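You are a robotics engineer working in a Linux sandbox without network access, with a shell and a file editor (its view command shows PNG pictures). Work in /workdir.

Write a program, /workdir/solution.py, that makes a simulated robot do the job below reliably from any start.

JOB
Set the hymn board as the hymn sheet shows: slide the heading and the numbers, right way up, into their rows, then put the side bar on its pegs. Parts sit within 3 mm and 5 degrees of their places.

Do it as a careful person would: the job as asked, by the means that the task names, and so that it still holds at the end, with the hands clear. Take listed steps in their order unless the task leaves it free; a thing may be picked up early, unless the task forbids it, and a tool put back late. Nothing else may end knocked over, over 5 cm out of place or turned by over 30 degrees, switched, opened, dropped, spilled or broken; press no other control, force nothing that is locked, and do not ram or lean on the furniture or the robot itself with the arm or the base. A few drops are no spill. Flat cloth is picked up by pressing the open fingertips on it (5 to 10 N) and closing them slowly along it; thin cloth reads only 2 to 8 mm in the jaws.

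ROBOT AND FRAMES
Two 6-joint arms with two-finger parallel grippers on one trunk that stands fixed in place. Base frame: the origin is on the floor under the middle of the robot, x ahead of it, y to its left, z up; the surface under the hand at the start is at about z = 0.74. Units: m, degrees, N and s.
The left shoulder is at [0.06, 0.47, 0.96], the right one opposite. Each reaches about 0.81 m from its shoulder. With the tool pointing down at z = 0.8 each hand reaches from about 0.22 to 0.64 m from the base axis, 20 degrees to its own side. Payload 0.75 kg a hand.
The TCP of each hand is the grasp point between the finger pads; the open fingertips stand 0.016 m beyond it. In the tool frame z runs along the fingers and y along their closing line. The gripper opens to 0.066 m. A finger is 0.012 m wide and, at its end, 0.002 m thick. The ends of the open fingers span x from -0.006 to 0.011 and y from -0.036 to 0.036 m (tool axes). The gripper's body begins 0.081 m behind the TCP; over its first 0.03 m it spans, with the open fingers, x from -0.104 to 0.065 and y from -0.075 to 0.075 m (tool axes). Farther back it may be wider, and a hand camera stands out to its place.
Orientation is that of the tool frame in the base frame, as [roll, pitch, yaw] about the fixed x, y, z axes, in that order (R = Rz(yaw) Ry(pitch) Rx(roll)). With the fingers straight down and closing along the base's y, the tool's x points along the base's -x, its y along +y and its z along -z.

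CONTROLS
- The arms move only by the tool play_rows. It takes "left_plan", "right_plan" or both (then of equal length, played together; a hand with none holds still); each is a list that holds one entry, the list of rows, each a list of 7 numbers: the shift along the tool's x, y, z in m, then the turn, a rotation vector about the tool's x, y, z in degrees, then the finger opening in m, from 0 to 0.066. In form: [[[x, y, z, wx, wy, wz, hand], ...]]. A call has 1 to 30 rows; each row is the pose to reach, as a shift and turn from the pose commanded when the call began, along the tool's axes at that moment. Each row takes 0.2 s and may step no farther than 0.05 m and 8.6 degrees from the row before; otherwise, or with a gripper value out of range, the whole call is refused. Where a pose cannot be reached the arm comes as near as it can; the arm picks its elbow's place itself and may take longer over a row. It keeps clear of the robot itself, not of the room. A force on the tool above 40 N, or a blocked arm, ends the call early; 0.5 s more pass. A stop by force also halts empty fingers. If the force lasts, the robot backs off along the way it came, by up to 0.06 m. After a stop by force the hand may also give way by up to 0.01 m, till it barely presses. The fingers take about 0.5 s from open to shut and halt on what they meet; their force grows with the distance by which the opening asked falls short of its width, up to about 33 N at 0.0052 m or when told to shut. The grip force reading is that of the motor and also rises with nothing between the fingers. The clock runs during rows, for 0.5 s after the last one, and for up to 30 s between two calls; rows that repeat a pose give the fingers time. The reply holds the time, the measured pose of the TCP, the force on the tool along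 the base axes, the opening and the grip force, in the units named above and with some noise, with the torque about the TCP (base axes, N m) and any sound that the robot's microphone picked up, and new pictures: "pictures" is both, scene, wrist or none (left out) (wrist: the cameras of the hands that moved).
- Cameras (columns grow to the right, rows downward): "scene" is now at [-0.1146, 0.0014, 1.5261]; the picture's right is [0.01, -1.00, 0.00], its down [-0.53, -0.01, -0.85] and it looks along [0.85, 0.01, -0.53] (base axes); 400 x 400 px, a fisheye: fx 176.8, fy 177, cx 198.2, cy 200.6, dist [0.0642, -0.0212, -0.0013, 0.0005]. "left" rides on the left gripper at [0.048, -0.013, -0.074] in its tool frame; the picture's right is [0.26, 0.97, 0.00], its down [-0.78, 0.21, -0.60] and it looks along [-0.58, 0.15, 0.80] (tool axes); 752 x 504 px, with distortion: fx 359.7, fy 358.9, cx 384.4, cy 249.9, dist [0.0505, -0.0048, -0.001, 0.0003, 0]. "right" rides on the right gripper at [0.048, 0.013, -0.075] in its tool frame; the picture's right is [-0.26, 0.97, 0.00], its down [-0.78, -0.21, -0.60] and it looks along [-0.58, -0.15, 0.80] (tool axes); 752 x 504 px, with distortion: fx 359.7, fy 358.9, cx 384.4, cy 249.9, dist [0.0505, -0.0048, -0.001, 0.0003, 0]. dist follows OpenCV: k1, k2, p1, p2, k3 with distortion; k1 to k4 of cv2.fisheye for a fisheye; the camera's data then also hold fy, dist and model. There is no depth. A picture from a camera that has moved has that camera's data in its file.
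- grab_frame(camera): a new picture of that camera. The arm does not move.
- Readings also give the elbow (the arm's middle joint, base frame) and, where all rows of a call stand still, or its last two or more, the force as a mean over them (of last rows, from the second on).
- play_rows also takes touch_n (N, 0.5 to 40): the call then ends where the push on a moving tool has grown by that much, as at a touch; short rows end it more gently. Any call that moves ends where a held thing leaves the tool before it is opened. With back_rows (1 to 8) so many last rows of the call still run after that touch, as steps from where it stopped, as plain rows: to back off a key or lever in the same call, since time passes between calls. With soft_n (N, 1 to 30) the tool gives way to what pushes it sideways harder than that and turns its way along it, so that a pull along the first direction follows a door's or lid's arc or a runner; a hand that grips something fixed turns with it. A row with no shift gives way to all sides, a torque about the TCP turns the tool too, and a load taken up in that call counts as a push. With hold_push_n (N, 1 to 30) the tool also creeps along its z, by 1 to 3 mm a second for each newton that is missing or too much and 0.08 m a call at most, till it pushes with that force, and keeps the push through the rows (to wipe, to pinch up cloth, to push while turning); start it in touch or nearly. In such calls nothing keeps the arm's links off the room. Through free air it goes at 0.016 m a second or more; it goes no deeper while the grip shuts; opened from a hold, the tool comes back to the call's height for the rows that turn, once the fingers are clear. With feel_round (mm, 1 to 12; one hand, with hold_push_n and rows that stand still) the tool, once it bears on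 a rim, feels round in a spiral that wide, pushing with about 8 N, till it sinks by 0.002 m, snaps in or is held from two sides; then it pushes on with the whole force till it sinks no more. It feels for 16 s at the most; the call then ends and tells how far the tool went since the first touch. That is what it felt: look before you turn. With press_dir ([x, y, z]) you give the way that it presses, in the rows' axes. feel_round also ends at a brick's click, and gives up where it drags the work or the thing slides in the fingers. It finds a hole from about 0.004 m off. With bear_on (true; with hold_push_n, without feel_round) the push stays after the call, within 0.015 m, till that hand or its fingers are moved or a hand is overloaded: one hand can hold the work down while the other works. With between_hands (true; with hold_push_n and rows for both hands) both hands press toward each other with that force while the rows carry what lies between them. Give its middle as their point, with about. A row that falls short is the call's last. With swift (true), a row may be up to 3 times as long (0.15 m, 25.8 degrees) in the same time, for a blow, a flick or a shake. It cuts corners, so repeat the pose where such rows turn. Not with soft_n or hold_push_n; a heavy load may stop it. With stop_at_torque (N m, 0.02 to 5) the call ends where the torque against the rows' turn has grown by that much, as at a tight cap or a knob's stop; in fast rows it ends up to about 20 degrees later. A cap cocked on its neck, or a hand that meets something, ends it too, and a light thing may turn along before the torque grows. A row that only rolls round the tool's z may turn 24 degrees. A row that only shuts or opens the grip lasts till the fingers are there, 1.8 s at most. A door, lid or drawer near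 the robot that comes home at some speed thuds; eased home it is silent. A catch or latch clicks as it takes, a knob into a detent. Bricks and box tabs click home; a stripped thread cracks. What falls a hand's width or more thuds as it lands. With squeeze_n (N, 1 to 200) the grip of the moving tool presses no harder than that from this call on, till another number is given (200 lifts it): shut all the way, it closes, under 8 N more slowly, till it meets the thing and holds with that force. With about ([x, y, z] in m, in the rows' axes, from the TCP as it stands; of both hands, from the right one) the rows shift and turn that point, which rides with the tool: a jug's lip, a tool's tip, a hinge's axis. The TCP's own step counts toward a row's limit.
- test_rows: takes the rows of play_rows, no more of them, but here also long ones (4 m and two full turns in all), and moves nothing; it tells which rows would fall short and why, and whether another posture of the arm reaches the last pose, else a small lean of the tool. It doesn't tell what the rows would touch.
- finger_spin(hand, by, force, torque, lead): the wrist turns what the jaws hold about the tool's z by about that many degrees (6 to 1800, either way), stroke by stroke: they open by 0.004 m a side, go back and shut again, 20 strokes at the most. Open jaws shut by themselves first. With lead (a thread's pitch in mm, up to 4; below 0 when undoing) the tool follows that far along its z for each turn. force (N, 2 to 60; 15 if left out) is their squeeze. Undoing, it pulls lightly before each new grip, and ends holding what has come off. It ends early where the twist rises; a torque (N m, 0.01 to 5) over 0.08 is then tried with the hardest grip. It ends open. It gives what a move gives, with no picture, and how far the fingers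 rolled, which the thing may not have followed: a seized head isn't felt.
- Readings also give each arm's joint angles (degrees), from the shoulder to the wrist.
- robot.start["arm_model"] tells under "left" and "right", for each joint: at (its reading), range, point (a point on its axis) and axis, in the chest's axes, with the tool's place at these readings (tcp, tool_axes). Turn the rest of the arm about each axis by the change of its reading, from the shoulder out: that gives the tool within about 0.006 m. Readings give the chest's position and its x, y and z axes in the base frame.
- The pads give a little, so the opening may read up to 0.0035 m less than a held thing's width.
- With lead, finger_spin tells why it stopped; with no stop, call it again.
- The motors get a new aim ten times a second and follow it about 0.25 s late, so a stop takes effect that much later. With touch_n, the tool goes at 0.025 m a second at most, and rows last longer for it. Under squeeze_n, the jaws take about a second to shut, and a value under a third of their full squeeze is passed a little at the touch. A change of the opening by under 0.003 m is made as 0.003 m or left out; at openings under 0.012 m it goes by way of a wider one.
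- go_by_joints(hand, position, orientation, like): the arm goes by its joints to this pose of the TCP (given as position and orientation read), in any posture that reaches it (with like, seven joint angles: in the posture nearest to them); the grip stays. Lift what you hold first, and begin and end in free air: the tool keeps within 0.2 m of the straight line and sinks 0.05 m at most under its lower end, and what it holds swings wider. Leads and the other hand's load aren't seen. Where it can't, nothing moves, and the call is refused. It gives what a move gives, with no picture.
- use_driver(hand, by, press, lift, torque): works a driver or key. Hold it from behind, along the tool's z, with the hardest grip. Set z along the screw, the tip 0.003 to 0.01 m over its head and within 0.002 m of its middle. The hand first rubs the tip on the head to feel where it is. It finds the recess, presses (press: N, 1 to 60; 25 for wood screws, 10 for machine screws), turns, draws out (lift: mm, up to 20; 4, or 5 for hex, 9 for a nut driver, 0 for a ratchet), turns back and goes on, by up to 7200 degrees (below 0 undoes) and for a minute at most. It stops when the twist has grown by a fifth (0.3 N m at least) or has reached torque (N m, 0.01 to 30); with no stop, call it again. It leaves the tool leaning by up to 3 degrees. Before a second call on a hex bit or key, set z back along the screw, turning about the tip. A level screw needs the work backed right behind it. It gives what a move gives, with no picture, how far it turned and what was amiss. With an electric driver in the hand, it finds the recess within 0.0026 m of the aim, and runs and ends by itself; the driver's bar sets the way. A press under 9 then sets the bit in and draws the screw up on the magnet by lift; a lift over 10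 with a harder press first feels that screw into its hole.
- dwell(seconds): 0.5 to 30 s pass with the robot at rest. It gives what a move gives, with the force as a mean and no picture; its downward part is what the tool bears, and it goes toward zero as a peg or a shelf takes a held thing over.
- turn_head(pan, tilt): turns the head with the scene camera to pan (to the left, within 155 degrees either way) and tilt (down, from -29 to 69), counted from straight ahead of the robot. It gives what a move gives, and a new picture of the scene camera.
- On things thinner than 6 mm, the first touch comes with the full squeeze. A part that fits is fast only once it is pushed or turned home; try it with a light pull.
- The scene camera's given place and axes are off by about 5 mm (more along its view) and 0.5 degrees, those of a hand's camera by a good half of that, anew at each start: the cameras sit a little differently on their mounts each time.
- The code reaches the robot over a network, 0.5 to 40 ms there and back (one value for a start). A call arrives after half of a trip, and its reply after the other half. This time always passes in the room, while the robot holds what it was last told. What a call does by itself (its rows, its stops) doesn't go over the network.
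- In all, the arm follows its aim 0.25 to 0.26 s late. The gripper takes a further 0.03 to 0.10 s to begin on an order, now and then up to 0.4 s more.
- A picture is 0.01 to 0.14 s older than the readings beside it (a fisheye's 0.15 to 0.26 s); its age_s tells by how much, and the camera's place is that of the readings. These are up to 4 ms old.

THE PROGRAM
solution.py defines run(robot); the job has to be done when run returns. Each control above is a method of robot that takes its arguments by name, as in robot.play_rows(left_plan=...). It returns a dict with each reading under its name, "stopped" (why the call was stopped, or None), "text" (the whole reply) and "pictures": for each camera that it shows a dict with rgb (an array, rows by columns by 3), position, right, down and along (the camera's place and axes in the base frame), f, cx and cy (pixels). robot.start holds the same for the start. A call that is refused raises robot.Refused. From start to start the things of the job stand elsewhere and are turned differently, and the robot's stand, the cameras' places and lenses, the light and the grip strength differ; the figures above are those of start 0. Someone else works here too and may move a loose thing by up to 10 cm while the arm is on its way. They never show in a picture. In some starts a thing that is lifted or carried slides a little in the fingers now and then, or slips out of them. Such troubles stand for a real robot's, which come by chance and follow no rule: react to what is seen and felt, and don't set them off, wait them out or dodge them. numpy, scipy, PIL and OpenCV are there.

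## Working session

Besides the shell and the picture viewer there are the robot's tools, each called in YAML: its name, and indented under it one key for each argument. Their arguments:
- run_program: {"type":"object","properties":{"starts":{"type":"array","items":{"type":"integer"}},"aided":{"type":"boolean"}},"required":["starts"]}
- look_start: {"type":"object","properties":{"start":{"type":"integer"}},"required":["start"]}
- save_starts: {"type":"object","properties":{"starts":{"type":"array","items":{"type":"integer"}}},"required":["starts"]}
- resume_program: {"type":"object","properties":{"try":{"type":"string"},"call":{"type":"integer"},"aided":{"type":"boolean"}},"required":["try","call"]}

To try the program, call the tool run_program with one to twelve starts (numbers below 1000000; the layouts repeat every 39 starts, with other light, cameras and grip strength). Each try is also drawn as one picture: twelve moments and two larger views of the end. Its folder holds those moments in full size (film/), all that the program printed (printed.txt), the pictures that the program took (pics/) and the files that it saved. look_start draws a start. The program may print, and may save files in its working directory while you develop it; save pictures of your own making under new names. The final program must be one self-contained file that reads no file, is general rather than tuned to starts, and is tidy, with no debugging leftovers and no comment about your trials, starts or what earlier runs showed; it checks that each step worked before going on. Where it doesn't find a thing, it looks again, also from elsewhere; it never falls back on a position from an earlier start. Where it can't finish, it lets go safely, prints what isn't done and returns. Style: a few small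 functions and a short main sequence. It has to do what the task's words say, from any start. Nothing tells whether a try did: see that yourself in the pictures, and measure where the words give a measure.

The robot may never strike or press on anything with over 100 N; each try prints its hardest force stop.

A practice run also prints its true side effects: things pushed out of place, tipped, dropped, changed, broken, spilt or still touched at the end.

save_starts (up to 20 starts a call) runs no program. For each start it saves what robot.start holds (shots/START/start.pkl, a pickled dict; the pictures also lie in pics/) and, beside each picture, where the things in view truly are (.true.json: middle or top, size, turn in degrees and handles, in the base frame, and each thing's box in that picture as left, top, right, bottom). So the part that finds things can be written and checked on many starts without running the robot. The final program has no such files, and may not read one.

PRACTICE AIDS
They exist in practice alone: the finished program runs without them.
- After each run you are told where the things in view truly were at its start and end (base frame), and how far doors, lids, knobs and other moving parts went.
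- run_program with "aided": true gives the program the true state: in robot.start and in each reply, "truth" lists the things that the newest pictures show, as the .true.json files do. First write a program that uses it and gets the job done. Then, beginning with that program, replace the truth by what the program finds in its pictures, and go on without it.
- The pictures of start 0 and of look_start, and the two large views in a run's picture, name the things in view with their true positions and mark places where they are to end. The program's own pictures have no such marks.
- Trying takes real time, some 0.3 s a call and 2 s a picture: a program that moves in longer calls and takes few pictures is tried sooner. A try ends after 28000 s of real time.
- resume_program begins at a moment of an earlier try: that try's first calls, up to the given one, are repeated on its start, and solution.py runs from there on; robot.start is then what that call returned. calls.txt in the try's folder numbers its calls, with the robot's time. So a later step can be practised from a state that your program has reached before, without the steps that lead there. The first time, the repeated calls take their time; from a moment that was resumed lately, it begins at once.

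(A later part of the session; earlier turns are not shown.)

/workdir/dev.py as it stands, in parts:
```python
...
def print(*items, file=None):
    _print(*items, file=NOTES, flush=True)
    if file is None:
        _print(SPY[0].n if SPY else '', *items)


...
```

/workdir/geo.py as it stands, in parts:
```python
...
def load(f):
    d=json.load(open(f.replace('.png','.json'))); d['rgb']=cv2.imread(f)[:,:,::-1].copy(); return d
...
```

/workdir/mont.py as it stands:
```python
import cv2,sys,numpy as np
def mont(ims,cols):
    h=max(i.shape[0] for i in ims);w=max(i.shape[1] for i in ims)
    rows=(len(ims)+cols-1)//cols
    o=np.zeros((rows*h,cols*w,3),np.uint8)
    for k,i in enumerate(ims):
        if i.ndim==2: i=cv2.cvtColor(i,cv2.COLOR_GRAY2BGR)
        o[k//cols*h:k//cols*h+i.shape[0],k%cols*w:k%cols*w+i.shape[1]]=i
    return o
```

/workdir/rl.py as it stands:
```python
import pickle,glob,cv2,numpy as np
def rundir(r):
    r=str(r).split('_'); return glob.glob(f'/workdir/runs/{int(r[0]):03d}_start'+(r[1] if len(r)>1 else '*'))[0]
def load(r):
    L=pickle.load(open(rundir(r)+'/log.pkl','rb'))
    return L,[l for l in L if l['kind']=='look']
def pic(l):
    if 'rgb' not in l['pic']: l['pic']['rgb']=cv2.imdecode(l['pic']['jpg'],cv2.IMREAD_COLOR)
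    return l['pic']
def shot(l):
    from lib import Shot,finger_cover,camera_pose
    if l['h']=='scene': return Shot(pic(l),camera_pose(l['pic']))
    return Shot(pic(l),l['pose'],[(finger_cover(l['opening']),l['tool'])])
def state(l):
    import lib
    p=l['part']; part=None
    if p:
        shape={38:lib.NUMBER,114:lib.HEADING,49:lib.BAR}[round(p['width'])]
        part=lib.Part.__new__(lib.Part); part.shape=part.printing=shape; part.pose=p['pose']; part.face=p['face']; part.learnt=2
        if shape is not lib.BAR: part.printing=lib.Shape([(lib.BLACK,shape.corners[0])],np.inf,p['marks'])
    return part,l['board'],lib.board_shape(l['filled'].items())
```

run_program:
  starts: [348271,958029,148174,882829,160659,935279,131172,346927,305653,174162,778908,54272]

```text
start 348271: the program ran to its end; ended at 1206 s after 575 calls; force stops 0; side effects: none; picture: runs/039_start348271/film.png
truly, at the start (base frame, m): hymn board middle [0.431, 0.046, 0.754], turned -84.0 degrees; side bar middle [0.438, 0.387, 0.747], turned -91.0 degrees; number card middle [0.373, 0.228, 0.754], turned -84.0 degrees; number card middle [0.451, 0.3, 0.754], turned -88.0 degrees; number card middle [0.455, 0.232, 0.754], turned -88.0 degrees; number card middle [0.288, 0.292, 0.754], turned -89.0 degrees; number card middle [0.533, 0.305, 0.754], turned -86.0 degrees; number card middle [0.298, -0.217, 0.754], turned -106.0 degrees; number card middle [0.291, 0.224, 0.754], turned -87.0 degrees; number card middle [0.378, -0.236, 0.754], turned -103.0 degrees; number card middle [0.369, 0.296, 0.754], turned -87.0 degrees; number card middle [0.537, 0.237, 0.754], turned -88.0 degrees; number card middle [0.314, -0.151, 0.754], turned -103.0 degrees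; number card middle [0.394, -0.17, 0.754], turned -102.0 degrees; heading card middle [0.49, -0.228, 0.754], turned -102.0 degrees; card rest middle [0.412, 0.264, 0.746], turned -87.0 degrees
truly, at the end (base frame, m): hymn board middle [0.428, 0.049, 0.754], turned -86.0 degrees; side bar middle [0.413, -0.035, 0.759], turned -85.0 degrees; number card middle [0.285, 0.039, 0.754], turned -86.0 degrees; number card middle [0.289, 0.001, 0.754], turned -86.0 degrees; number card middle [0.471, 0.015, 0.754], turned -86.0 degrees; number card middle [0.35, 0.006, 0.754], turned -86.0 degrees; number card middle [0.407, 0.048, 0.754], turned -86.0 degrees; number card middle [0.41, 0.011, 0.754], turned -86.0 degrees; number card middle [0.344, 0.082, 0.754], turned -86.0 degrees; number card middle [0.346, 0.044, 0.754], turned -86.0 degrees; number card middle [0.404, 0.086, 0.754], turned -86.0 degrees; number card middle [0.282, 0.077, 0.754], turned -86.0 degrees; number card middle [0.465, 0.091, 0.754], turned -86.0 degrees; number card middle [0.468, 0.053, 0.754], turned -86.0 degrees; heading card middle [0.529, 0.058, 0.754], turned -86.0 degrees; brass keeper middle [0.297, -0.465, 0.748], turned -98.0 degrees

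start 958029: the program ran to its end; ended at 1226 s after 600 calls; force stops 0; side effects: none; picture: runs/039_start958029/film.png
truly, at the start (base frame, m): hymn board middle [0.501, 0.07, 0.754], turned -89.0 degrees; side bar middle [0.45, 0.439, 0.747], turned -108.0 degrees; number card middle [0.468, 0.242, 0.754], turned -85.0 degrees; number card middle [0.547, 0.313, 0.754], turned -88.0 degrees; number card middle [0.55, 0.245, 0.754], turned -89.0 degrees; number card middle [0.383, 0.307, 0.754], turned -90.0 degrees; number card middle [0.629, 0.316, 0.754], turned -87.0 degrees; number card middle [0.358, -0.178, 0.754], turned -88.0 degrees; number card middle [0.386, 0.239, 0.754], turned -87.0 degrees; number card middle [0.44, -0.172, 0.754], turned -85.0 degrees; number card middle [0.465, 0.31, 0.754], turned -88.0 degrees; number card middle [0.632, 0.248, 0.754], turned -89.0 degrees; number card middle [0.353, -0.11, 0.754], turned -86.0 degrees; number card middle [0.435, -0.104, 0.754], turned -84.0 degrees; heading card middle [0.544, -0.13, 0.754], turned -85.0 degrees; card rest middle [0.478, -0.135, 0.746], turned -86.0 degrees
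truly, at the end (base frame, m): hymn board middle [0.504, 0.064, 0.754], turned -92.0 degrees; side bar middle [0.481, -0.019, 0.759], turned -92.0 degrees; number card middle [0.361, 0.068, 0.754], turned -92.0 degrees; number card middle [0.36, 0.03, 0.754], turned -92.0 degrees; number card middle [0.543, 0.025, 0.754], turned -92.0 degrees; number card middle [0.421, 0.029, 0.754], turned -92.0 degrees; number card middle [0.483, 0.065, 0.754], turned -92.0 degrees; number card middle [0.362, 0.106, 0.754], turned -92.0 degrees; number card middle [0.423, 0.105, 0.754], turned -92.0 degrees; number card middle [0.422, 0.067, 0.754], turned -92.0 degrees; number card middle [0.484, 0.103, 0.754], turned -92.0 degrees; number card middle [0.482, 0.026, 0.754], turned -92.0 degrees; number card middle [0.545, 0.101, 0.754], turned -92.0 degrees; number card middle [0.544, 0.063, 0.754], turned -92.0 degrees; heading card middle [0.605, 0.062, 0.754], turned -92.0 degrees; brass keeper middle [0.347, -0.465, 0.748], turned -98.0 degrees

start 148174: the program ran to its end; ended at 1711 s after 865 calls; force stops 0; side effects: none; picture: runs/039_start148174/film.png
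truly, at the start (base frame, m): hymn board middle [0.55, -0.044, 0.754], turned -86.0 degrees; side bar middle [0.523, 0.367, 0.747], turned -86.0 degrees; number card middle [0.518, 0.194, 0.754], turned -99.0 degrees; number card middle [0.611, 0.245, 0.754], turned -102.0 degrees; number card middle [0.598, 0.178, 0.754], turned -102.0 degrees; number card middle [0.45, 0.276, 0.754], turned -103.0 degrees; number card middle [0.692, 0.229, 0.754], turned -100.0 degrees; number card middle [0.446, -0.326, 0.754], turned -91.0 degrees; number card middle [0.437, 0.21, 0.754], turned -101.0 degrees; number card middle [0.528, -0.324, 0.754], turned -88.0 degrees; number card middle [0.531, 0.261, 0.754], turned -101.0 degrees; number card middle [0.679, 0.163, 0.754], turned -102.0 degrees; number card middle [0.444, -0.258, 0.754], turned -89.0 degrees; number card middle [0.526, -0.256, 0.754], turned -87.0 degrees; heading card middle [0.634, -0.288, 0.754], turned -88.0 degrees; card rest middle [0.568, -0.289, 0.746], turned -89.0 degrees
truly, at the end (base frame, m): hymn board middle [0.549, -0.036, 0.754], turned -85.0 degrees; side bar middle [0.535, -0.121, 0.759], turned -85.0 degrees; number card middle [0.406, -0.048, 0.754], turned -85.0 degrees; number card middle [0.41, -0.086, 0.754], turned -85.0 degrees; number card middle [0.524, 0.001, 0.754], turned -85.0 degrees; number card middle [0.463, -0.005, 0.754], turned -85.0 degrees; number card middle [0.532, -0.075, 0.754], turned -85.0 degrees; number card middle [0.528, -0.037, 0.754], turned -85.0 degrees; number card middle [0.467, -0.043, 0.754], turned -85.0 degrees; number card middle [0.471, -0.08, 0.754], turned -85.0 degrees; number card middle [0.402, -0.01, 0.754], turned -85.0 degrees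; number card middle [0.585, 0.006, 0.754], turned -85.0 degrees; heading card middle [0.65, -0.026, 0.754], turned -85.0 degrees; brass keeper middle [0.397, -0.49, 0.748], turned -82.0 degrees; folded teal t-shirt middle [0.508, 0.543, 0.791], turned -90.0 degrees; folded teal t-shirt middle [0.51, 0.55, 0.771], turned -89.0 degrees

start 882829: the program ran to its end; ended at 1701 s after 829 calls; force stops 0; side effects: none; picture: runs/039_start882829/film.png
truly, at the start (base frame, m): hymn board middle [0.434, 0.007, 0.754], turned -84.0 degrees; side bar middle [0.472, 0.402, 0.747], turned 105.0 degrees; number card middle [0.379, 0.204, 0.754], turned -88.0 degrees; number card middle [0.462, 0.27, 0.754], turned -91.0 degrees; number card middle [0.461, 0.202, 0.754], turned -92.0 degrees; number card middle [0.298, 0.273, 0.754], turned -93.0 degrees; number card middle [0.544, 0.269, 0.754], turned -90.0 degrees; number card middle [0.311, -0.291, 0.754], turned -90.0 degrees; number card middle [0.297, 0.205, 0.754], turned -91.0 degrees; number card middle [0.393, -0.288, 0.754], turned -87.0 degrees; number card middle [0.38, 0.272, 0.754], turned -91.0 degrees; number card middle [0.543, 0.201, 0.754], turned -92.0 degrees; number card middle [0.309, -0.223, 0.754], turned -88.0 degrees; number card middle [0.391, -0.22, 0.754], turned -86.0 degrees; heading card middle [0.498, -0.249, 0.754], turned -87.0 degrees; card rest middle [0.433, -0.252, 0.746], turned -88.0 degrees
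truly, at the end (base frame, m): hymn board middle [0.437, 0.014, 0.754], turned -82.0 degrees; side bar middle [0.428, -0.071, 0.759], turned 98.0 degrees; number card middle [0.295, -0.005, 0.754], turned -82.0 degrees; number card middle [0.301, -0.043, 0.754], turned -82.0 degrees; number card middle [0.482, -0.017, 0.754], turned -82.0 degrees; number card middle [0.362, -0.034, 0.754], turned -82.0 degrees; number card middle [0.416, 0.012, 0.754], turned -82.0 degrees; number card middle [0.422, -0.026, 0.754], turned -82.0 degrees; number card middle [0.35, 0.041, 0.754], turned -82.0 degrees; number card middle [0.356, 0.003, 0.754], turned -82.0 degrees; number card middle [0.411, 0.049, 0.754], turned -82.0 degrees; number card middle [0.29, 0.032, 0.754], turned -82.0 degrees; number card middle [0.471, 0.058, 0.754], turned -82.0 degrees; number card middle [0.477, 0.02, 0.754], turned -82.0 degrees; heading card middle [0.537, 0.029, 0.754], turned -82.0 degrees; ticket drum middle [0.47, -0.475, 0.795], turned 180.0 degrees

start 160659: the program ran to its end; ended at 1163 s after 551 calls; force stops 0; side effects: none; picture: runs/039_start160659/film.png
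truly, at the start (base frame, m): hymn board middle [0.431, 0.067, 0.754], turned -89.0 degrees; side bar middle [0.418, 0.448, 0.747], turned -93.0 degrees; number card middle [0.397, 0.251, 0.754], turned -90.0 degrees; number card middle [0.482, 0.315, 0.754], turned -93.0 degrees; number card middle [0.479, 0.247, 0.754], turned -93.0 degrees; number card middle [0.318, 0.322, 0.754], turned -95.0 degrees; number card middle [0.564, 0.312, 0.754], turned -91.0 degrees; number card middle [0.336, -0.224, 0.754], turned -85.0 degrees; number card middle [0.315, 0.254, 0.754], turned -92.0 degrees; number card middle [0.418, -0.214, 0.754], turned -83.0 degrees; number card middle [0.4, 0.318, 0.754], turned -93.0 degrees; number card middle [0.561, 0.244, 0.754], turned -94.0 degrees; number card middle [0.328, -0.157, 0.754], turned -83.0 degrees; number card middle [0.41, -0.147, 0.754], turned -82.0 degrees; heading card middle [0.519, -0.168, 0.754], turned -82.0 degrees; card rest middle [0.454, -0.176, 0.746], turned -83.0 degrees
truly, at the end (base frame, m): hymn board middle [0.437, 0.073, 0.754], turned -89.0 degrees; side bar middle [0.417, -0.01, 0.759], turned -89.0 degrees; number card middle [0.294, 0.072, 0.754], turned -89.0 degrees; number card middle [0.295, 0.034, 0.754], turned -89.0 degrees; number card middle [0.477, 0.036, 0.754], turned -89.0 degrees; number card middle [0.415, 0.112, 0.754], turned -89.0 degrees; number card middle [0.354, 0.111, 0.754], turned -89.0 degrees; number card middle [0.293, 0.11, 0.754], turned -89.0 degrees; number card middle [0.416, 0.074, 0.754], turned -89.0 degrees; number card middle [0.355, 0.073, 0.754], turned -89.0 degrees; number card middle [0.356, 0.035, 0.754], turned -89.0 degrees; number card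 middle [0.417, 0.036, 0.754], turned -89.0 degrees; number card middle [0.476, 0.112, 0.754], turned -89.0 degrees; number card middle [0.476, 0.074, 0.754], turned -89.0 degrees; heading card middle [0.538, 0.075, 0.754], turned -89.0 degrees; brass keeper middle [0.297, -0.465, 0.748], turned -98.0 degrees

start 935279: the program ran to its end; ended at 1413 s after 726 calls; force stops 0; side effects: none; picture: runs/039_start935279/film.png
truly, at the start (base frame, m): hymn board middle [0.535, 0.046, 0.754], turned -85.0 degrees; side bar middle [0.569, 0.434, 0.747], turned -77.0 degrees; number card middle [0.491, 0.246, 0.754], turned -89.0 degrees; number card middle [0.575, 0.312, 0.754], turned -92.0 degrees; number card middle [0.573, 0.244, 0.754], turned -93.0 degrees; number card middle [0.411, 0.316, 0.754], turned -94.0 degrees; number card middle [0.657, 0.309, 0.754], turned -90.0 degrees; number card middle [0.426, -0.229, 0.754], turned -97.0 degrees; number card middle [0.409, 0.248, 0.754], turned -91.0 degrees; number card middle [0.508, -0.235, 0.754], turned -94.0 degrees; number card middle [0.493, 0.314, 0.754], turned -92.0 degrees; number card middle [0.655, 0.241, 0.754], turned -93.0 degrees; number card middle [0.431, -0.161, 0.754], turned -94.0 degrees; number card middle [0.513, -0.167, 0.754], turned -93.0 degrees; heading card middle [0.617, -0.209, 0.754], turned -93.0 degrees; card rest middle [0.551, -0.204, 0.746], turned -94.0 degrees
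truly, at the end (base frame, m): hymn board middle [0.535, 0.044, 0.754], turned -87.0 degrees; side bar middle [0.52, -0.04, 0.759], turned -86.0 degrees; number card middle [0.392, 0.036, 0.754], turned -87.0 degrees; number card middle [0.395, -0.002, 0.754], turned -87.0 degrees; number card middle [0.578, 0.009, 0.754], turned -87.0 degrees; number card middle [0.456, 0.002, 0.754], turned -87.0 degrees; number card middle [0.514, 0.043, 0.754], turned -87.0 degrees; number card middle [0.517, 0.005, 0.754], turned -87.0 degrees; number card middle [0.451, 0.077, 0.754], turned -87.0 degrees; number card middle [0.453, 0.039, 0.754], turned -87.0 degrees; number card middle [0.39, 0.074, 0.754], turned -87.0 degrees; number card middle [0.572, 0.085, 0.754], turned -87.0 degrees; number card middle [0.575, 0.047, 0.754], turned -87.0 degrees; heading card middle [0.636, 0.05, 0.754], turned -87.0 degrees; brass keeper middle [0.397, -0.465, 0.748], turned -98.0 degrees; brass keeper middle [0.397, -0.39, 0.748], turned -82.0 degrees
trying again: the right arm was stopped: stopped in row 9 (right hand): the held thing left the tool; the commanded pose is now the measured one
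trying again: the right arm was stopped: stopped in row 4 (right hand): the held thing left the tool; the commanded pose is now the measured one

start 131172: the program ran to its end; ended at 1686 s after 805 calls; force stops 0; side effects: none; picture: runs/039_start131172/film.png
truly, at the start (base frame, m): hymn board middle [0.451, -0.05, 0.754], turned -87.0 degrees; side bar middle [0.432, 0.355, 0.747], turned 83.0 degrees; number card middle [0.42, 0.146, 0.754], turned -89.0 degrees; number card middle [0.503, 0.212, 0.754], turned -92.0 degrees; number card middle [0.502, 0.144, 0.754], turned -92.0 degrees; number card middle [0.339, 0.215, 0.754], turned -93.0 degrees; number card middle [0.585, 0.211, 0.754], turned -90.0 degrees; number card middle [0.283, -0.317, 0.754], turned -90.0 degrees; number card middle [0.338, 0.147, 0.754], turned -91.0 degrees; number card middle [0.365, -0.314, 0.754], turned -87.0 degrees; number card middle [0.421, 0.214, 0.754], turned -91.0 degrees; number card middle [0.583, 0.143, 0.754], turned -92.0 degrees; number card middle [0.281, -0.249, 0.754], turned -88.0 degrees; number card middle [0.363, -0.246, 0.754], turned -86.0 degrees; heading card middle [0.47, -0.277, 0.754], turned -87.0 degrees; card rest middle [0.461, 0.179, 0.746], turned -91.0 degrees
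truly, at the end (base frame, m): hymn board middle [0.454, -0.045, 0.754], turned -86.0 degrees; side bar middle [0.439, -0.129, 0.759], turned 94.0 degrees; number card middle [0.311, -0.054, 0.754], turned -86.0 degrees; number card middle [0.314, -0.092, 0.754], turned -86.0 degrees; number card middle [0.496, -0.08, 0.754], turned -86.0 degrees; number card middle [0.375, -0.088, 0.754], turned -86.0 degrees; number card middle [0.432, -0.046, 0.754], turned -86.0 degrees; number card middle [0.436, -0.084, 0.754], turned -86.0 degrees; number card middle [0.369, -0.012, 0.754], turned -86.0 degrees; number card middle [0.371, -0.05, 0.754], turned -86.0 degrees; number card middle [0.43, -0.008, 0.754], turned -86.0 degrees; number card middle [0.308, -0.016, 0.754], turned -86.0 degrees; number card middle [0.49, -0.004, 0.754], turned -86.0 degrees; number card middle [0.493, -0.042, 0.754], turned -86.0 degrees; heading card middle [0.555, -0.038, 0.754], turned -86.0 degrees; folded teal t-shirt middle [0.408, 0.543, 0.791], turned -90.0 degrees
trying again: the part has turned between the fingers
trying again: the part has turned between the fingers
trying again: the right arm was stopped: stopped in row 2 (right hand): the held thing left the tool; the commanded pose is now the measured one
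trying again: the left arm was stopped: stopped in row 3 (left hand): the held thing left the tool; the commanded pose is now the measured one
trying again: the right arm was stopped: stopped in row 17 (right hand): the held thing left the tool; the commanded pose is now the measured one
trying again: the right arm was stopped: stopped in row 4 (right hand): the held thing left the tool; the commanded pose is now the measured one

start 346927: the program ran to its end; ended at 1319 s after 672 calls; force stops 0; side effects: none; picture: runs/039_start346927/film.png
truly, at the start (base frame, m): hymn board middle [0.453, -0.024, 0.754], turned -89.0 degrees; side bar middle [0.427, 0.39, 0.747], turned -111.0 degrees; number card middle [0.359, 0.166, 0.754], turned -88.0 degrees; number card middle [0.442, 0.233, 0.754], turned -91.0 degrees; number card middle [0.441, 0.165, 0.754], turned -92.0 degrees; number card middle [0.278, 0.235, 0.754], turned -93.0 degrees; number card middle [0.524, 0.232, 0.754], turned -90.0 degrees; number card middle [0.303, -0.265, 0.754], turned -98.0 degrees; number card middle [0.277, 0.168, 0.754], turned -91.0 degrees; number card middle [0.384, -0.274, 0.754], turned -95.0 degrees; number card middle [0.36, 0.234, 0.754], turned -91.0 degrees; number card middle [0.523, 0.164, 0.754], turned -92.0 degrees; number card middle [0.31, -0.198, 0.754], turned -96.0 degrees; number card middle [0.392, -0.206, 0.754], turned -95.0 degrees; heading card middle [0.494, -0.251, 0.754], turned -95.0 degrees; card rest middle [0.401, 0.2, 0.746], turned -91.0 degrees
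truly, at the end (base frame, m): hymn board middle [0.454, -0.023, 0.754], turned -89.0 degrees; side bar middle [0.434, -0.106, 0.759], turned -89.0 degrees; number card middle [0.311, -0.024, 0.754], turned -89.0 degrees; number card middle [0.312, -0.062, 0.754], turned -89.0 degrees; number card middle [0.495, -0.059, 0.754], turned -89.0 degrees; number card middle [0.373, -0.061, 0.754], turned -89.0 degrees; number card middle [0.433, -0.022, 0.754], turned -89.0 degrees; number card middle [0.434, -0.06, 0.754], turned -89.0 degrees; number card middle [0.371, 0.015, 0.754], turned -89.0 degrees; number card middle [0.372, -0.023, 0.754], turned -89.0 degrees; number card middle [0.432, 0.016, 0.754], turned -89.0 degrees; number card middle [0.31, 0.014, 0.754], turned -89.0 degrees; number card middle [0.493, 0.017, 0.754], turned -89.0 degrees; number card middle [0.494, -0.021, 0.754], turned -89.0 degrees; heading card middle [0.556, -0.021, 0.754], turned -89.0 degrees; ticket drum middle [0.47, -0.475, 0.795], turned 180.0 degrees

start 305653: the program ran to its end; ended at 1250 s after 609 calls; force stops 0; side effects: none; picture: runs/039_start305653/film.png
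truly, at the start (base frame, m): hymn board middle [0.469, 0.05, 0.754], turned -89.0 degrees; side bar middle [0.481, 0.455, 0.747], turned 87.0 degrees; number card middle [0.423, 0.214, 0.754], turned -88.0 degrees; number card middle [0.506, 0.282, 0.754], turned -91.0 degrees; number card middle [0.505, 0.214, 0.754], turned -92.0 degrees; number card middle [0.342, 0.283, 0.754], turned -93.0 degrees; number card middle [0.588, 0.281, 0.754], turned -90.0 degrees; number card middle [0.374, -0.281, 0.754], turned -74.0 degrees; number card middle [0.341, 0.215, 0.754], turned -90.0 degrees; number card middle [0.452, -0.255, 0.754], turned -71.0 degrees; number card middle [0.424, 0.282, 0.754], turned -91.0 degrees; number card middle [0.587, 0.213, 0.754], turned -92.0 degrees; number card middle [0.353, -0.216, 0.754], turned -72.0 degrees; number card middle [0.431, -0.191, 0.754], turned -70.0 degrees; heading card middle [0.543, -0.19, 0.754], turned -71.0 degrees; card rest middle [0.465, 0.248, 0.746], turned -91.0 degrees
truly, at the end (base frame, m): hymn board middle [0.476, 0.055, 0.754], turned -88.0 degrees; side bar middle [0.458, -0.028, 0.759], turned 92.0 degrees; number card middle [0.333, 0.052, 0.754], turned -88.0 degrees; number card middle [0.335, 0.014, 0.754], turned -88.0 degrees; number card middle [0.518, 0.019, 0.754], turned -88.0 degrees; number card middle [0.396, 0.016, 0.754], turned -88.0 degrees; number card middle [0.455, 0.056, 0.754], turned -88.0 degrees; number card middle [0.332, 0.09, 0.754], turned -88.0 degrees; number card middle [0.393, 0.092, 0.754], turned -88.0 degrees; number card middle [0.395, 0.054, 0.754], turned -88.0 degrees; number card middle [0.454, 0.094, 0.754], turned -88.0 degrees; number card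 middle [0.457, 0.018, 0.754], turned -88.0 degrees; number card middle [0.515, 0.095, 0.754], turned -88.0 degrees; number card middle [0.516, 0.057, 0.754], turned -88.0 degrees; heading card middle [0.578, 0.059, 0.754], turned -88.0 degrees; brass keeper middle [0.347, -0.465, 0.748], turned -98.0 degrees
trying again: the part has turned between the fingers

start 174162: the program ran to its end; ended at 1274 s after 648 calls; force stops 0; side effects: none; picture: runs/039_start174162/film.png
truly, at the start (base frame, m): hymn board middle [0.529, 0.108, 0.754], turned -84.0 degrees; side bar middle [0.534, 0.457, 0.747], turned -84.0 degrees; number card middle [0.471, 0.299, 0.754], turned -88.0 degrees; number card middle [0.553, 0.367, 0.754], turned -91.0 degrees; number card middle [0.553, 0.299, 0.754], turned -91.0 degrees; number card middle [0.389, 0.368, 0.754], turned -92.0 degrees; number card middle [0.635, 0.366, 0.754], turned -89.0 degrees; number card middle [0.429, -0.141, 0.754], turned -111.0 degrees; number card middle [0.389, 0.3, 0.754], turned -90.0 degrees; number card middle [0.506, -0.167, 0.754], turned -108.0 degrees; number card middle [0.471, 0.367, 0.754], turned -91.0 degrees; number card middle [0.635, 0.298, 0.754], turned -92.0 degrees; number card middle [0.45, -0.076, 0.754], turned -109.0 degrees; number card middle [0.528, -0.103, 0.754], turned -107.0 degrees; heading card middle [0.618, -0.169, 0.754], turned -108.0 degrees; card rest middle [0.556, -0.148, 0.746], turned -109.0 degrees
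truly, at the end (base frame, m): hymn board middle [0.53, 0.1, 0.754], turned -87.0 degrees; side bar middle [0.515, 0.016, 0.759], turned -87.0 degrees; number card middle [0.388, 0.092, 0.754], turned -87.0 degrees; number card middle [0.39, 0.054, 0.754], turned -87.0 degrees; number card middle [0.572, 0.065, 0.754], turned -87.0 degrees; number card middle [0.451, 0.058, 0.754], turned -87.0 degrees; number card middle [0.447, 0.134, 0.754], turned -87.0 degrees; number card middle [0.386, 0.13, 0.754], turned -87.0 degrees; number card middle [0.509, 0.099, 0.754], turned -87.0 degrees; number card middle [0.449, 0.096, 0.754], turned -87.0 degrees; number card middle [0.507, 0.137, 0.754], turned -87.0 degrees; number card middle [0.511, 0.061, 0.754], turned -87.0 degrees; number card middle [0.568, 0.141, 0.754], turned -87.0 degrees; number card middle [0.57, 0.103, 0.754], turned -87.0 degrees; heading card middle [0.631, 0.106, 0.754], turned -87.0 degrees; brass keeper middle [0.397, -0.415, 0.748], turned -98.0 degrees

start 778908: the program ran to its end; ended at 1063 s after 519 calls; force stops 0; side effects: none; picture: runs/039_start778908/film.png
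truly, at the start (base frame, m): hymn board middle [0.448, 0.061, 0.754], turned -98.0 degrees; side bar middle [0.406, 0.46, 0.747], turned 85.0 degrees; number card middle [0.377, 0.265, 0.754], turned -87.0 degrees; number card middle [0.459, 0.333, 0.754], turned -91.0 degrees; number card middle [0.459, 0.265, 0.754], turned -91.0 degrees; number card middle [0.295, 0.333, 0.754], turned -92.0 degrees; number card middle [0.541, 0.333, 0.754], turned -89.0 degrees; number card middle [0.353, -0.191, 0.754], turned -91.0 degrees; number card middle [0.295, 0.265, 0.754], turned -90.0 degrees; number card middle [0.435, -0.19, 0.754], turned -88.0 degrees; number card middle [0.377, 0.333, 0.754], turned -90.0 degrees; number card middle [0.541, 0.265, 0.754], turned -91.0 degrees; number card middle [0.352, -0.124, 0.754], turned -89.0 degrees; number card middle [0.434, -0.122, 0.754], turned -87.0 degrees; heading card middle [0.541, -0.155, 0.754], turned -88.0 degrees; card rest middle [0.418, 0.299, 0.746], turned -90.0 degrees
truly, at the end (base frame, m): hymn board middle [0.446, 0.059, 0.754], turned -98.0 degrees; side bar middle [0.414, -0.02, 0.759], turned 82.0 degrees; number card middle [0.304, 0.079, 0.754], turned -98.0 degrees; number card middle [0.299, 0.042, 0.754], turned -98.0 degrees; number card middle [0.48, 0.017, 0.754], turned -98.0 degrees; number card middle [0.359, 0.033, 0.754], turned -98.0 degrees; number card middle [0.425, 0.063, 0.754], turned -98.0 degrees; number card middle [0.309, 0.117, 0.754], turned -98.0 degrees; number card middle [0.37, 0.109, 0.754], turned -98.0 degrees; number card middle [0.365, 0.071, 0.754], turned -98.0 degrees; number card middle [0.43, 0.101, 0.754], turned -98.0 degrees; number card middle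 [0.42, 0.025, 0.754], turned -98.0 degrees; number card middle [0.49, 0.092, 0.754], turned -98.0 degrees; number card middle [0.486, 0.055, 0.754], turned -98.0 degrees; heading card middle [0.546, 0.046, 0.754], turned -98.0 degrees; brass keeper middle [0.297, -0.465, 0.748], turned -98.0 degrees

start 54272: the program ran to its end; ended at 1496 s after 800 calls; force stops 0; side effects: none; picture: runs/039_start54272/film.png
truly, at the start (base frame, m): hymn board middle [0.5, 0.007, 0.754], turned -89.0 degrees; side bar middle [0.504, 0.39, 0.747], turned -94.0 degrees; number card middle [0.433, 0.186, 0.754], turned -81.0 degrees; number card middle [0.508, 0.262, 0.754], turned -85.0 degrees; number card middle [0.515, 0.195, 0.754], turned -85.0 degrees; number card middle [0.345, 0.245, 0.754], turned -86.0 degrees; number card middle [0.589, 0.271, 0.754], turned -83.0 degrees; number card middle [0.395, -0.314, 0.754], turned -84.0 degrees; number card middle [0.352, 0.177, 0.754], turned -84.0 degrees; number card middle [0.476, -0.301, 0.754], turned -81.0 degrees; number card middle [0.426, 0.254, 0.754], turned -84.0 degrees; number card middle [0.596, 0.203, 0.754], turned -85.0 degrees; number card middle [0.385, -0.247, 0.754], turned -81.0 degrees; number card middle [0.466, -0.234, 0.754], turned -80.0 degrees; heading card middle [0.576, -0.252, 0.754], turned -80.0 degrees; card rest middle [0.471, 0.224, 0.746], turned -84.0 degrees
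truly, at the end (base frame, m): hymn board middle [0.509, 0.01, 0.754], turned -89.0 degrees; side bar middle [0.489, -0.072, 0.759], turned -89.0 degrees; number card middle [0.366, 0.009, 0.754], turned -89.0 degrees; number card middle [0.367, -0.029, 0.754], turned -89.0 degrees; number card middle [0.549, -0.027, 0.754], turned -89.0 degrees; number card middle [0.487, 0.049, 0.754], turned -89.0 degrees; number card middle [0.426, 0.048, 0.754], turned -89.0 degrees; number card middle [0.365, 0.047, 0.754], turned -89.0 degrees; number card middle [0.488, 0.011, 0.754], turned -89.0 degrees; number card middle [0.427, 0.01, 0.754], turned -89.0 degrees; number card middle [0.428, -0.028, 0.754], turned -89.0 degrees; number card middle [0.489, -0.027, 0.754], turned -89.0 degrees; number card middle [0.548, 0.05, 0.754], turned -89.0 degrees; number card middle [0.548, 0.011, 0.754], turned -89.0 degrees; heading card middle [0.61, 0.012, 0.754], turned -89.0 degrees; brass keeper middle [0.347, -0.44, 0.748], turned -82.0 degrees
```

```bash
cd /workdir && md5sum solution.py && ls runs/039_start148174 runs/039_start148174/film && ls runs/039_start148174/pics | wc -l && ls runs/039_start148174/pics | tail -8 && cat runs/039_start148174/pics/$(ls runs/039_start148174/pics | grep json | tail -1) | head -c 900; echo; tail -5 runs/039_start148174/calls.txt | cut -c1-200; cat ends.py
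```

```text
2f73f928a984d2302abd1f1763135e91  solution.py
runs/039_start148174:
calls.txt
film
film.png
pics
printed.txt
solution.py

runs/039_start148174/film:
00_0s.png
01_50s.png
02_112s.png
03_162s.png
04_266s.png
05_423s.png
06_666s.png
07_873s.png
08_1082s.png
09_1265s.png
10_1522s.png
11_1711s.png
376
909_right.json
909_right.png
912_right.json
912_right.png
921_right.json
921_right.png
925_right.json
925_right.png
{"position": [0.5462, -0.1329, 0.8875], "right": [-0.1818, -0.9831, -0.0197], "down": [-0.9172, 0.1623, 0.3637], "along": [-0.3544, 0.0842, -0.9313], "f": 359.7, "cx": 384.4, "cy": 249.9, "fy": 358.9, "dist": [0.0505, -0.0048, -0.001, 0.0003, 0], "model": "radial", "age_s": 0.033}
861 1702.8 s play_rows
862 1704.4 s play_rows
863 1706.1 s play_rows
864 1706.1 s grab_frame
865 1711.2 s play_rows
import cv2,numpy as np,sys,glob
from mont import mont
from rl import *
from lib import *
ims=[]
for d in sorted(glob.glob(f'runs/{int(sys.argv[1]):03d}_*'),key=lambda d:int(d.split('start')[1])):
    s=d.split('start')[1]; L,P=load(f'{sys.argv[1]}_{s}')
    l=[p for p in P if p['tag']=='view'][-1]; B=[p for p in P if 'board' in p][-1]['board']
    v=shot(l).flat_view(B@shift(0,-15,15),(120,170),1.0)[::-1,:,::-1]
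    im=np.ascontiguousarray((255*(v/255.).clip(0,1)**.8).astype(np.uint8)); cv2.putText(im,s,(5,18),0,.6,(0,255,0),2); ims.append(im)
cv2.imwrite('v/a.png',mont(ims,6))
```

View /workdir/runs/039_start148174/film.png

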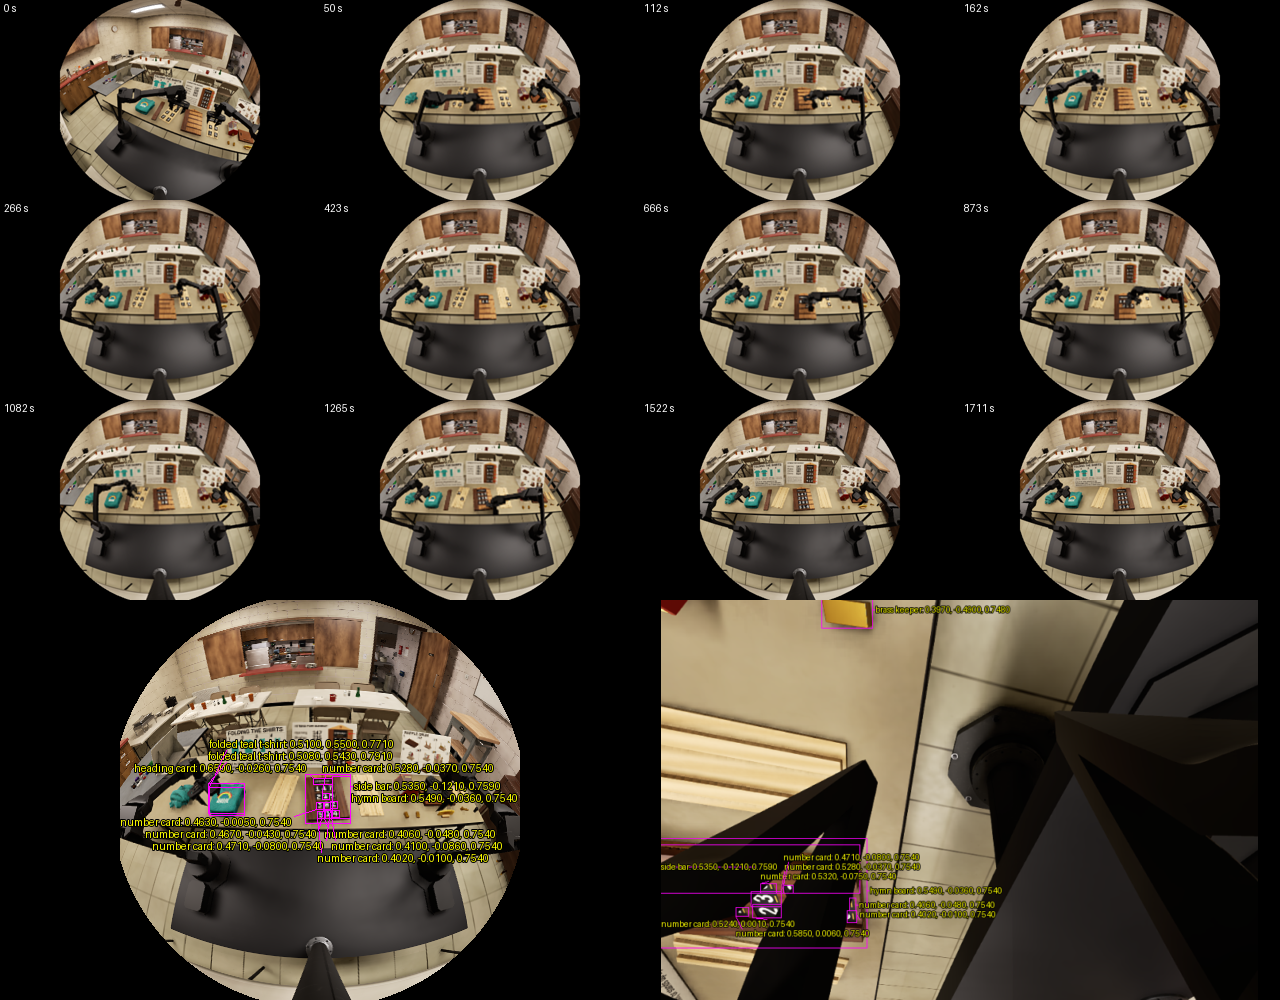

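```bash
cd /workdir && cat > ends2.py <<'E'
import cv2,numpy as np,sys,glob,json,os
from mont import mont
ims=[]
for d in sorted(glob.glob(f'runs/{int(sys.argv[1]):03d}_*')):
    s=d.split('start')[1]
    fs=sorted((f for f in glob.glob(d+'/pics/*.json') if 'scene' not in f and 'true' not in f),key=lambda f:int(os.path.basename(f).split('_')[0]))
    f=[f for f in fs if json.load(open(f))['position'][2]>0.99][-1]
    im=cv2.imread(f[:-4]+'png')[:,136:636]; im=cv2.resize(im,None,fx=.72,fy=.72,interpolation=cv2.INTER_AREA)
    cv2.putText(im,s,(5,18),0,.6,(0,255,0),2); ims.append(im)
cv2.imwrite('v/a.png',mont(ims,4))
E
python3 ends2.py 39
```

```text
(no output)
```

View /workdir/v/a.png

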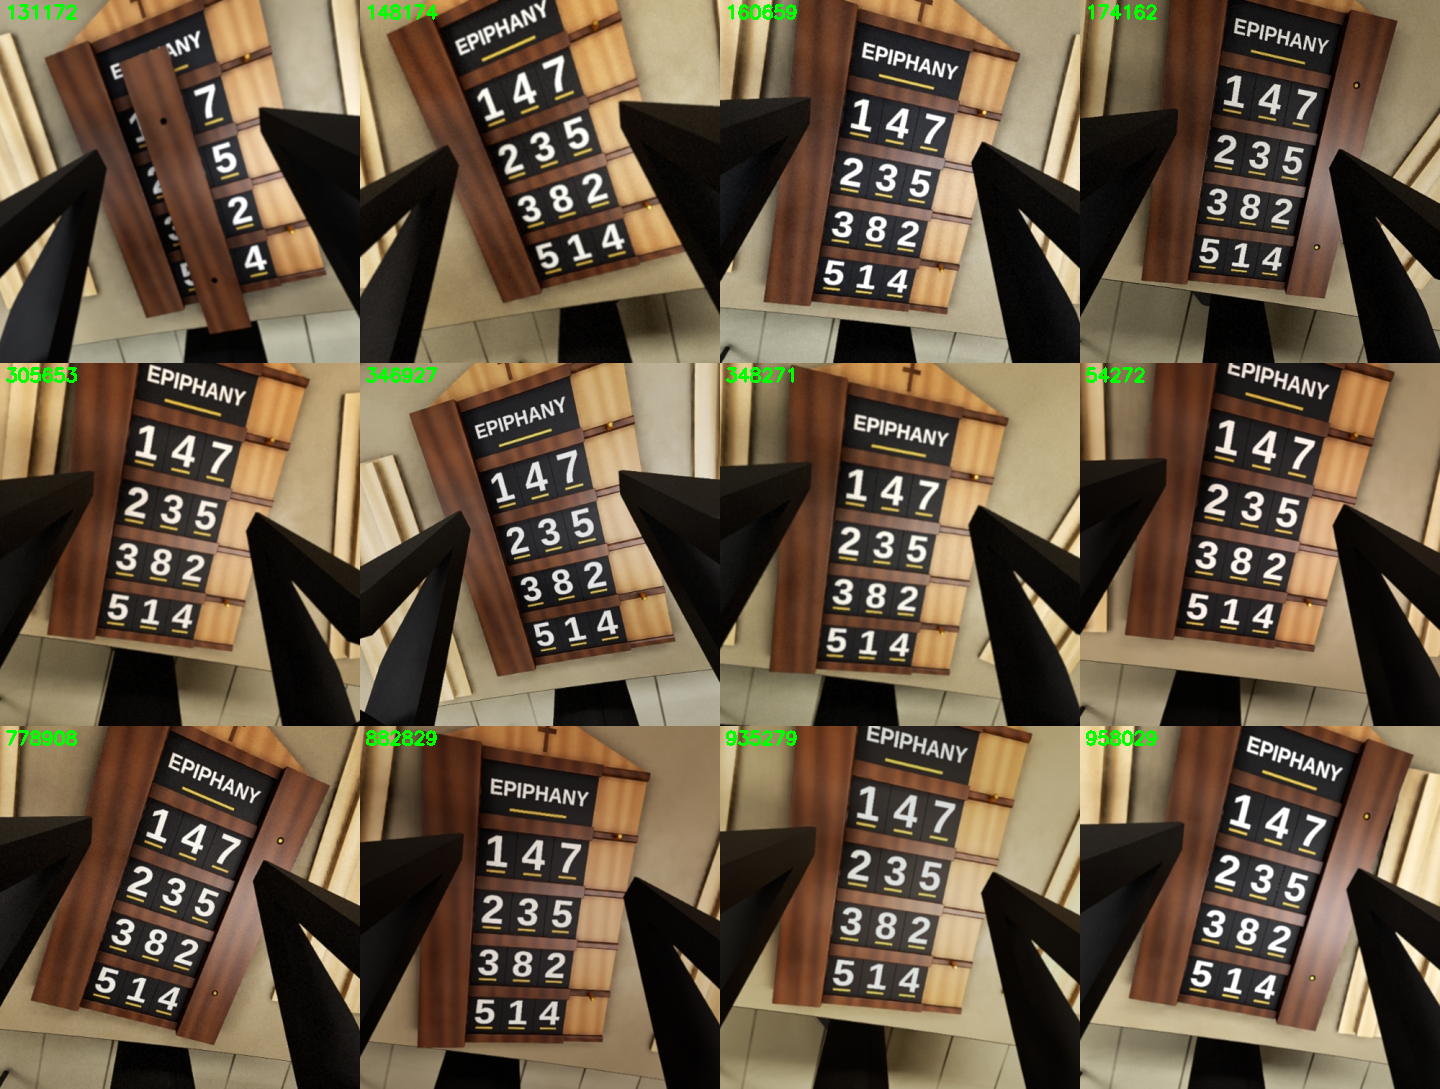

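```bash
cd /workdir && cat > meas.py <<'E'
import sys,numpy as np
from scipy.optimize import least_squares
# each line: start, board x y yaw, bar x y, number cards x y ..., heading x y  (true end poses, mm)
rows=-143.2+61*np.arange(5); slots=np.array([[x,y] for y in rows[:4] for x in (-39,-1,37)])
for l in sys.stdin:
    s,bx,by,yaw,*p=map(float,l.split()); p=np.array(p).reshape(-1,2)-[bx,by]
    def err(a):
        c,n=np.cos(np.radians(a)),np.sin(np.radians(a)); q=p@[[c,-n],[n,c]]
        k=np.linalg.norm(q[1:-1,None]-slots,axis=2).argmin(1)
        return q-np.r_[[[83.5,-21.2]],slots[k],[[-1,rows[4]]]],len(set(k))
    a=min(np.linspace(yaw-.5,yaw+.5,21),key=lambda a:(err(a)[0]**2).sum()); e,n=err(a); d=np.linalg.norm(e,axis=1)
    print(int(s),'slots',n,'bar %.1f  worst number %.1f  heading %.1f mm'%(d[0],d[1:-1].max(),d[-1]))
E
python3 meas.py <<'E'
348271 428 49 -86 413 -35 285 39 289 1 471 15 350 6 407 48 410 11 344 82 346 44 404 86 282 77 465 91 468 53 529 58
958029 504 64 -92 481 -19 361 68 360 30 543 25 421 29 483 65 362 106 423 105 422 67 484 103 482 26 545 101 544 63 605 62
148174 549 -36 -85 535 -121 406 -48 410 -86 524 1 463 -5 532 -75 528 -37 467 -43 471 -80 402 -10 585 6 650 -26
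882829 437 14 -82 428 -71 295 -5 301 -43 482 -17 362 -34 416 12 422 -26 350 41 356 3 411 49 290 32 471 58 477 20 537 29
160659 437 73 -89 417 -10 294 72 295 34 477 36 415 112 354 111 293 110 416 74 355 73 356 35 417 36 476 112 476 74 538 75
935279 535 44 -87 520 -40 392 36 395 -2 578 9 456 2 514 43 517 5 451 77 453 39 390 74 572 85 575 47 636 50
131172 454 -45 -86 439 -129 311 -54 314 -92 496 -80 375 -88 432 -46 436 -84 369 -12 371 -50 430 -8 308 -16 490 -4 493 -42 555 -38
346927 454 -23 -89 434 -106 311 -24 312 -62 495 -59 373 -61 433 -22 434 -60 371 15 372 -23 432 16 310 14 493 17 494 -21 556 -21
305653 476 55 -88 458 -28 333 52 335 14 518 19 396 16 455 56 332 90 393 92 395 54 454 94 457 18 515 95 516 57 578 59
174162 530 100 -87 515 16 388 92 390 54 572 65 451 58 447 134 386 130 509 99 449 96 507 137 511 61 568 141 570 103 631 106
778908 446 59 -98 414 -20 304 79 299 42 480 17 359 33 425 63 309 117 370 109 365 71 430 101 420 25 490 92 486 55 546 46
54272 509 10 -89 489 -72 366 9 367 -29 549 -27 487 49 426 48 365 47 488 11 427 10 428 -28 489 -27 548 50 548 11 610 12
E
cat > sheets.py <<'E'
import cv2,numpy as np,sys,glob,json,os
from mont import mont
ims=[]
def pics(d): return sorted((f for f in glob.glob(d+'/pics/*.json') if 'scene' not in f and 'true' not in f),key=lambda f:int(os.path.basename(f).split('_')[0]))
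for d in sorted(glob.glob(f'runs/{int(sys.argv[1]):03d}_*')):
    f=max(pics(d)[:60],key=lambda f:json.load(open(f))['along'][2])
    im=cv2.resize(cv2.imread(f[:-4]+'png')[::-1,::-1][150:,130:630],None,fx=.72,fy=.72,interpolation=cv2.INTER_AREA)
    cv2.putText(im,d.split('start')[1],(5,18),0,.6,(0,255,0),2); ims.append(im)
for a in sys.argv[2:]:
    s,k=a.split(':'); d=f'runs/{int(sys.argv[1]):03d}_start{s}'
    f=[f for f in pics(d) if json.load(open(f))['position'][2]>0.99][-int(k)]
    im=cv2.resize(cv2.imread(f[:-4]+'png'),ims[0].shape[1::-1],interpolation=cv2.INTER_AREA); cv2.putText(im,a,(5,18),0,.6,(0,255,0),2); ims.append(im)
cv2.imwrite('v/b.png',mont(ims,4))
E
python3 sheets.py 39 131172:3 131172:5 131172:7
```

```text
348271 slots 12 bar 0.9  worst number 1.1  heading 0.6 mm
958029 slots 12 bar 0.4  worst number 1.6  heading 0.4 mm
148174 slots 10 bar 0.5  worst number 0.9  heading 0.7 mm
882829 slots 12 bar 0.7  worst number 1.1  heading 0.5 mm
160659 slots 12 bar 0.8  worst number 0.9  heading 0.4 mm
935279 slots 11 bar 1.2  worst number 1.2  heading 1.2 mm
131172 slots 12 bar 0.8  worst number 1.2  heading 1.2 mm
346927 slots 12 bar 0.8  worst number 0.8  heading 1.3 mm
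305653 slots 12 bar 1.3  worst number 1.3  heading 1.3 mm
174162 slots 12 bar 1.2  worst number 1.4  heading 1.2 mm
778908 slots 12 bar 0.9  worst number 0.7  heading 0.4 mm
54272 slots 12 bar 1.8  worst number 1.0  heading 0.5 mm
```

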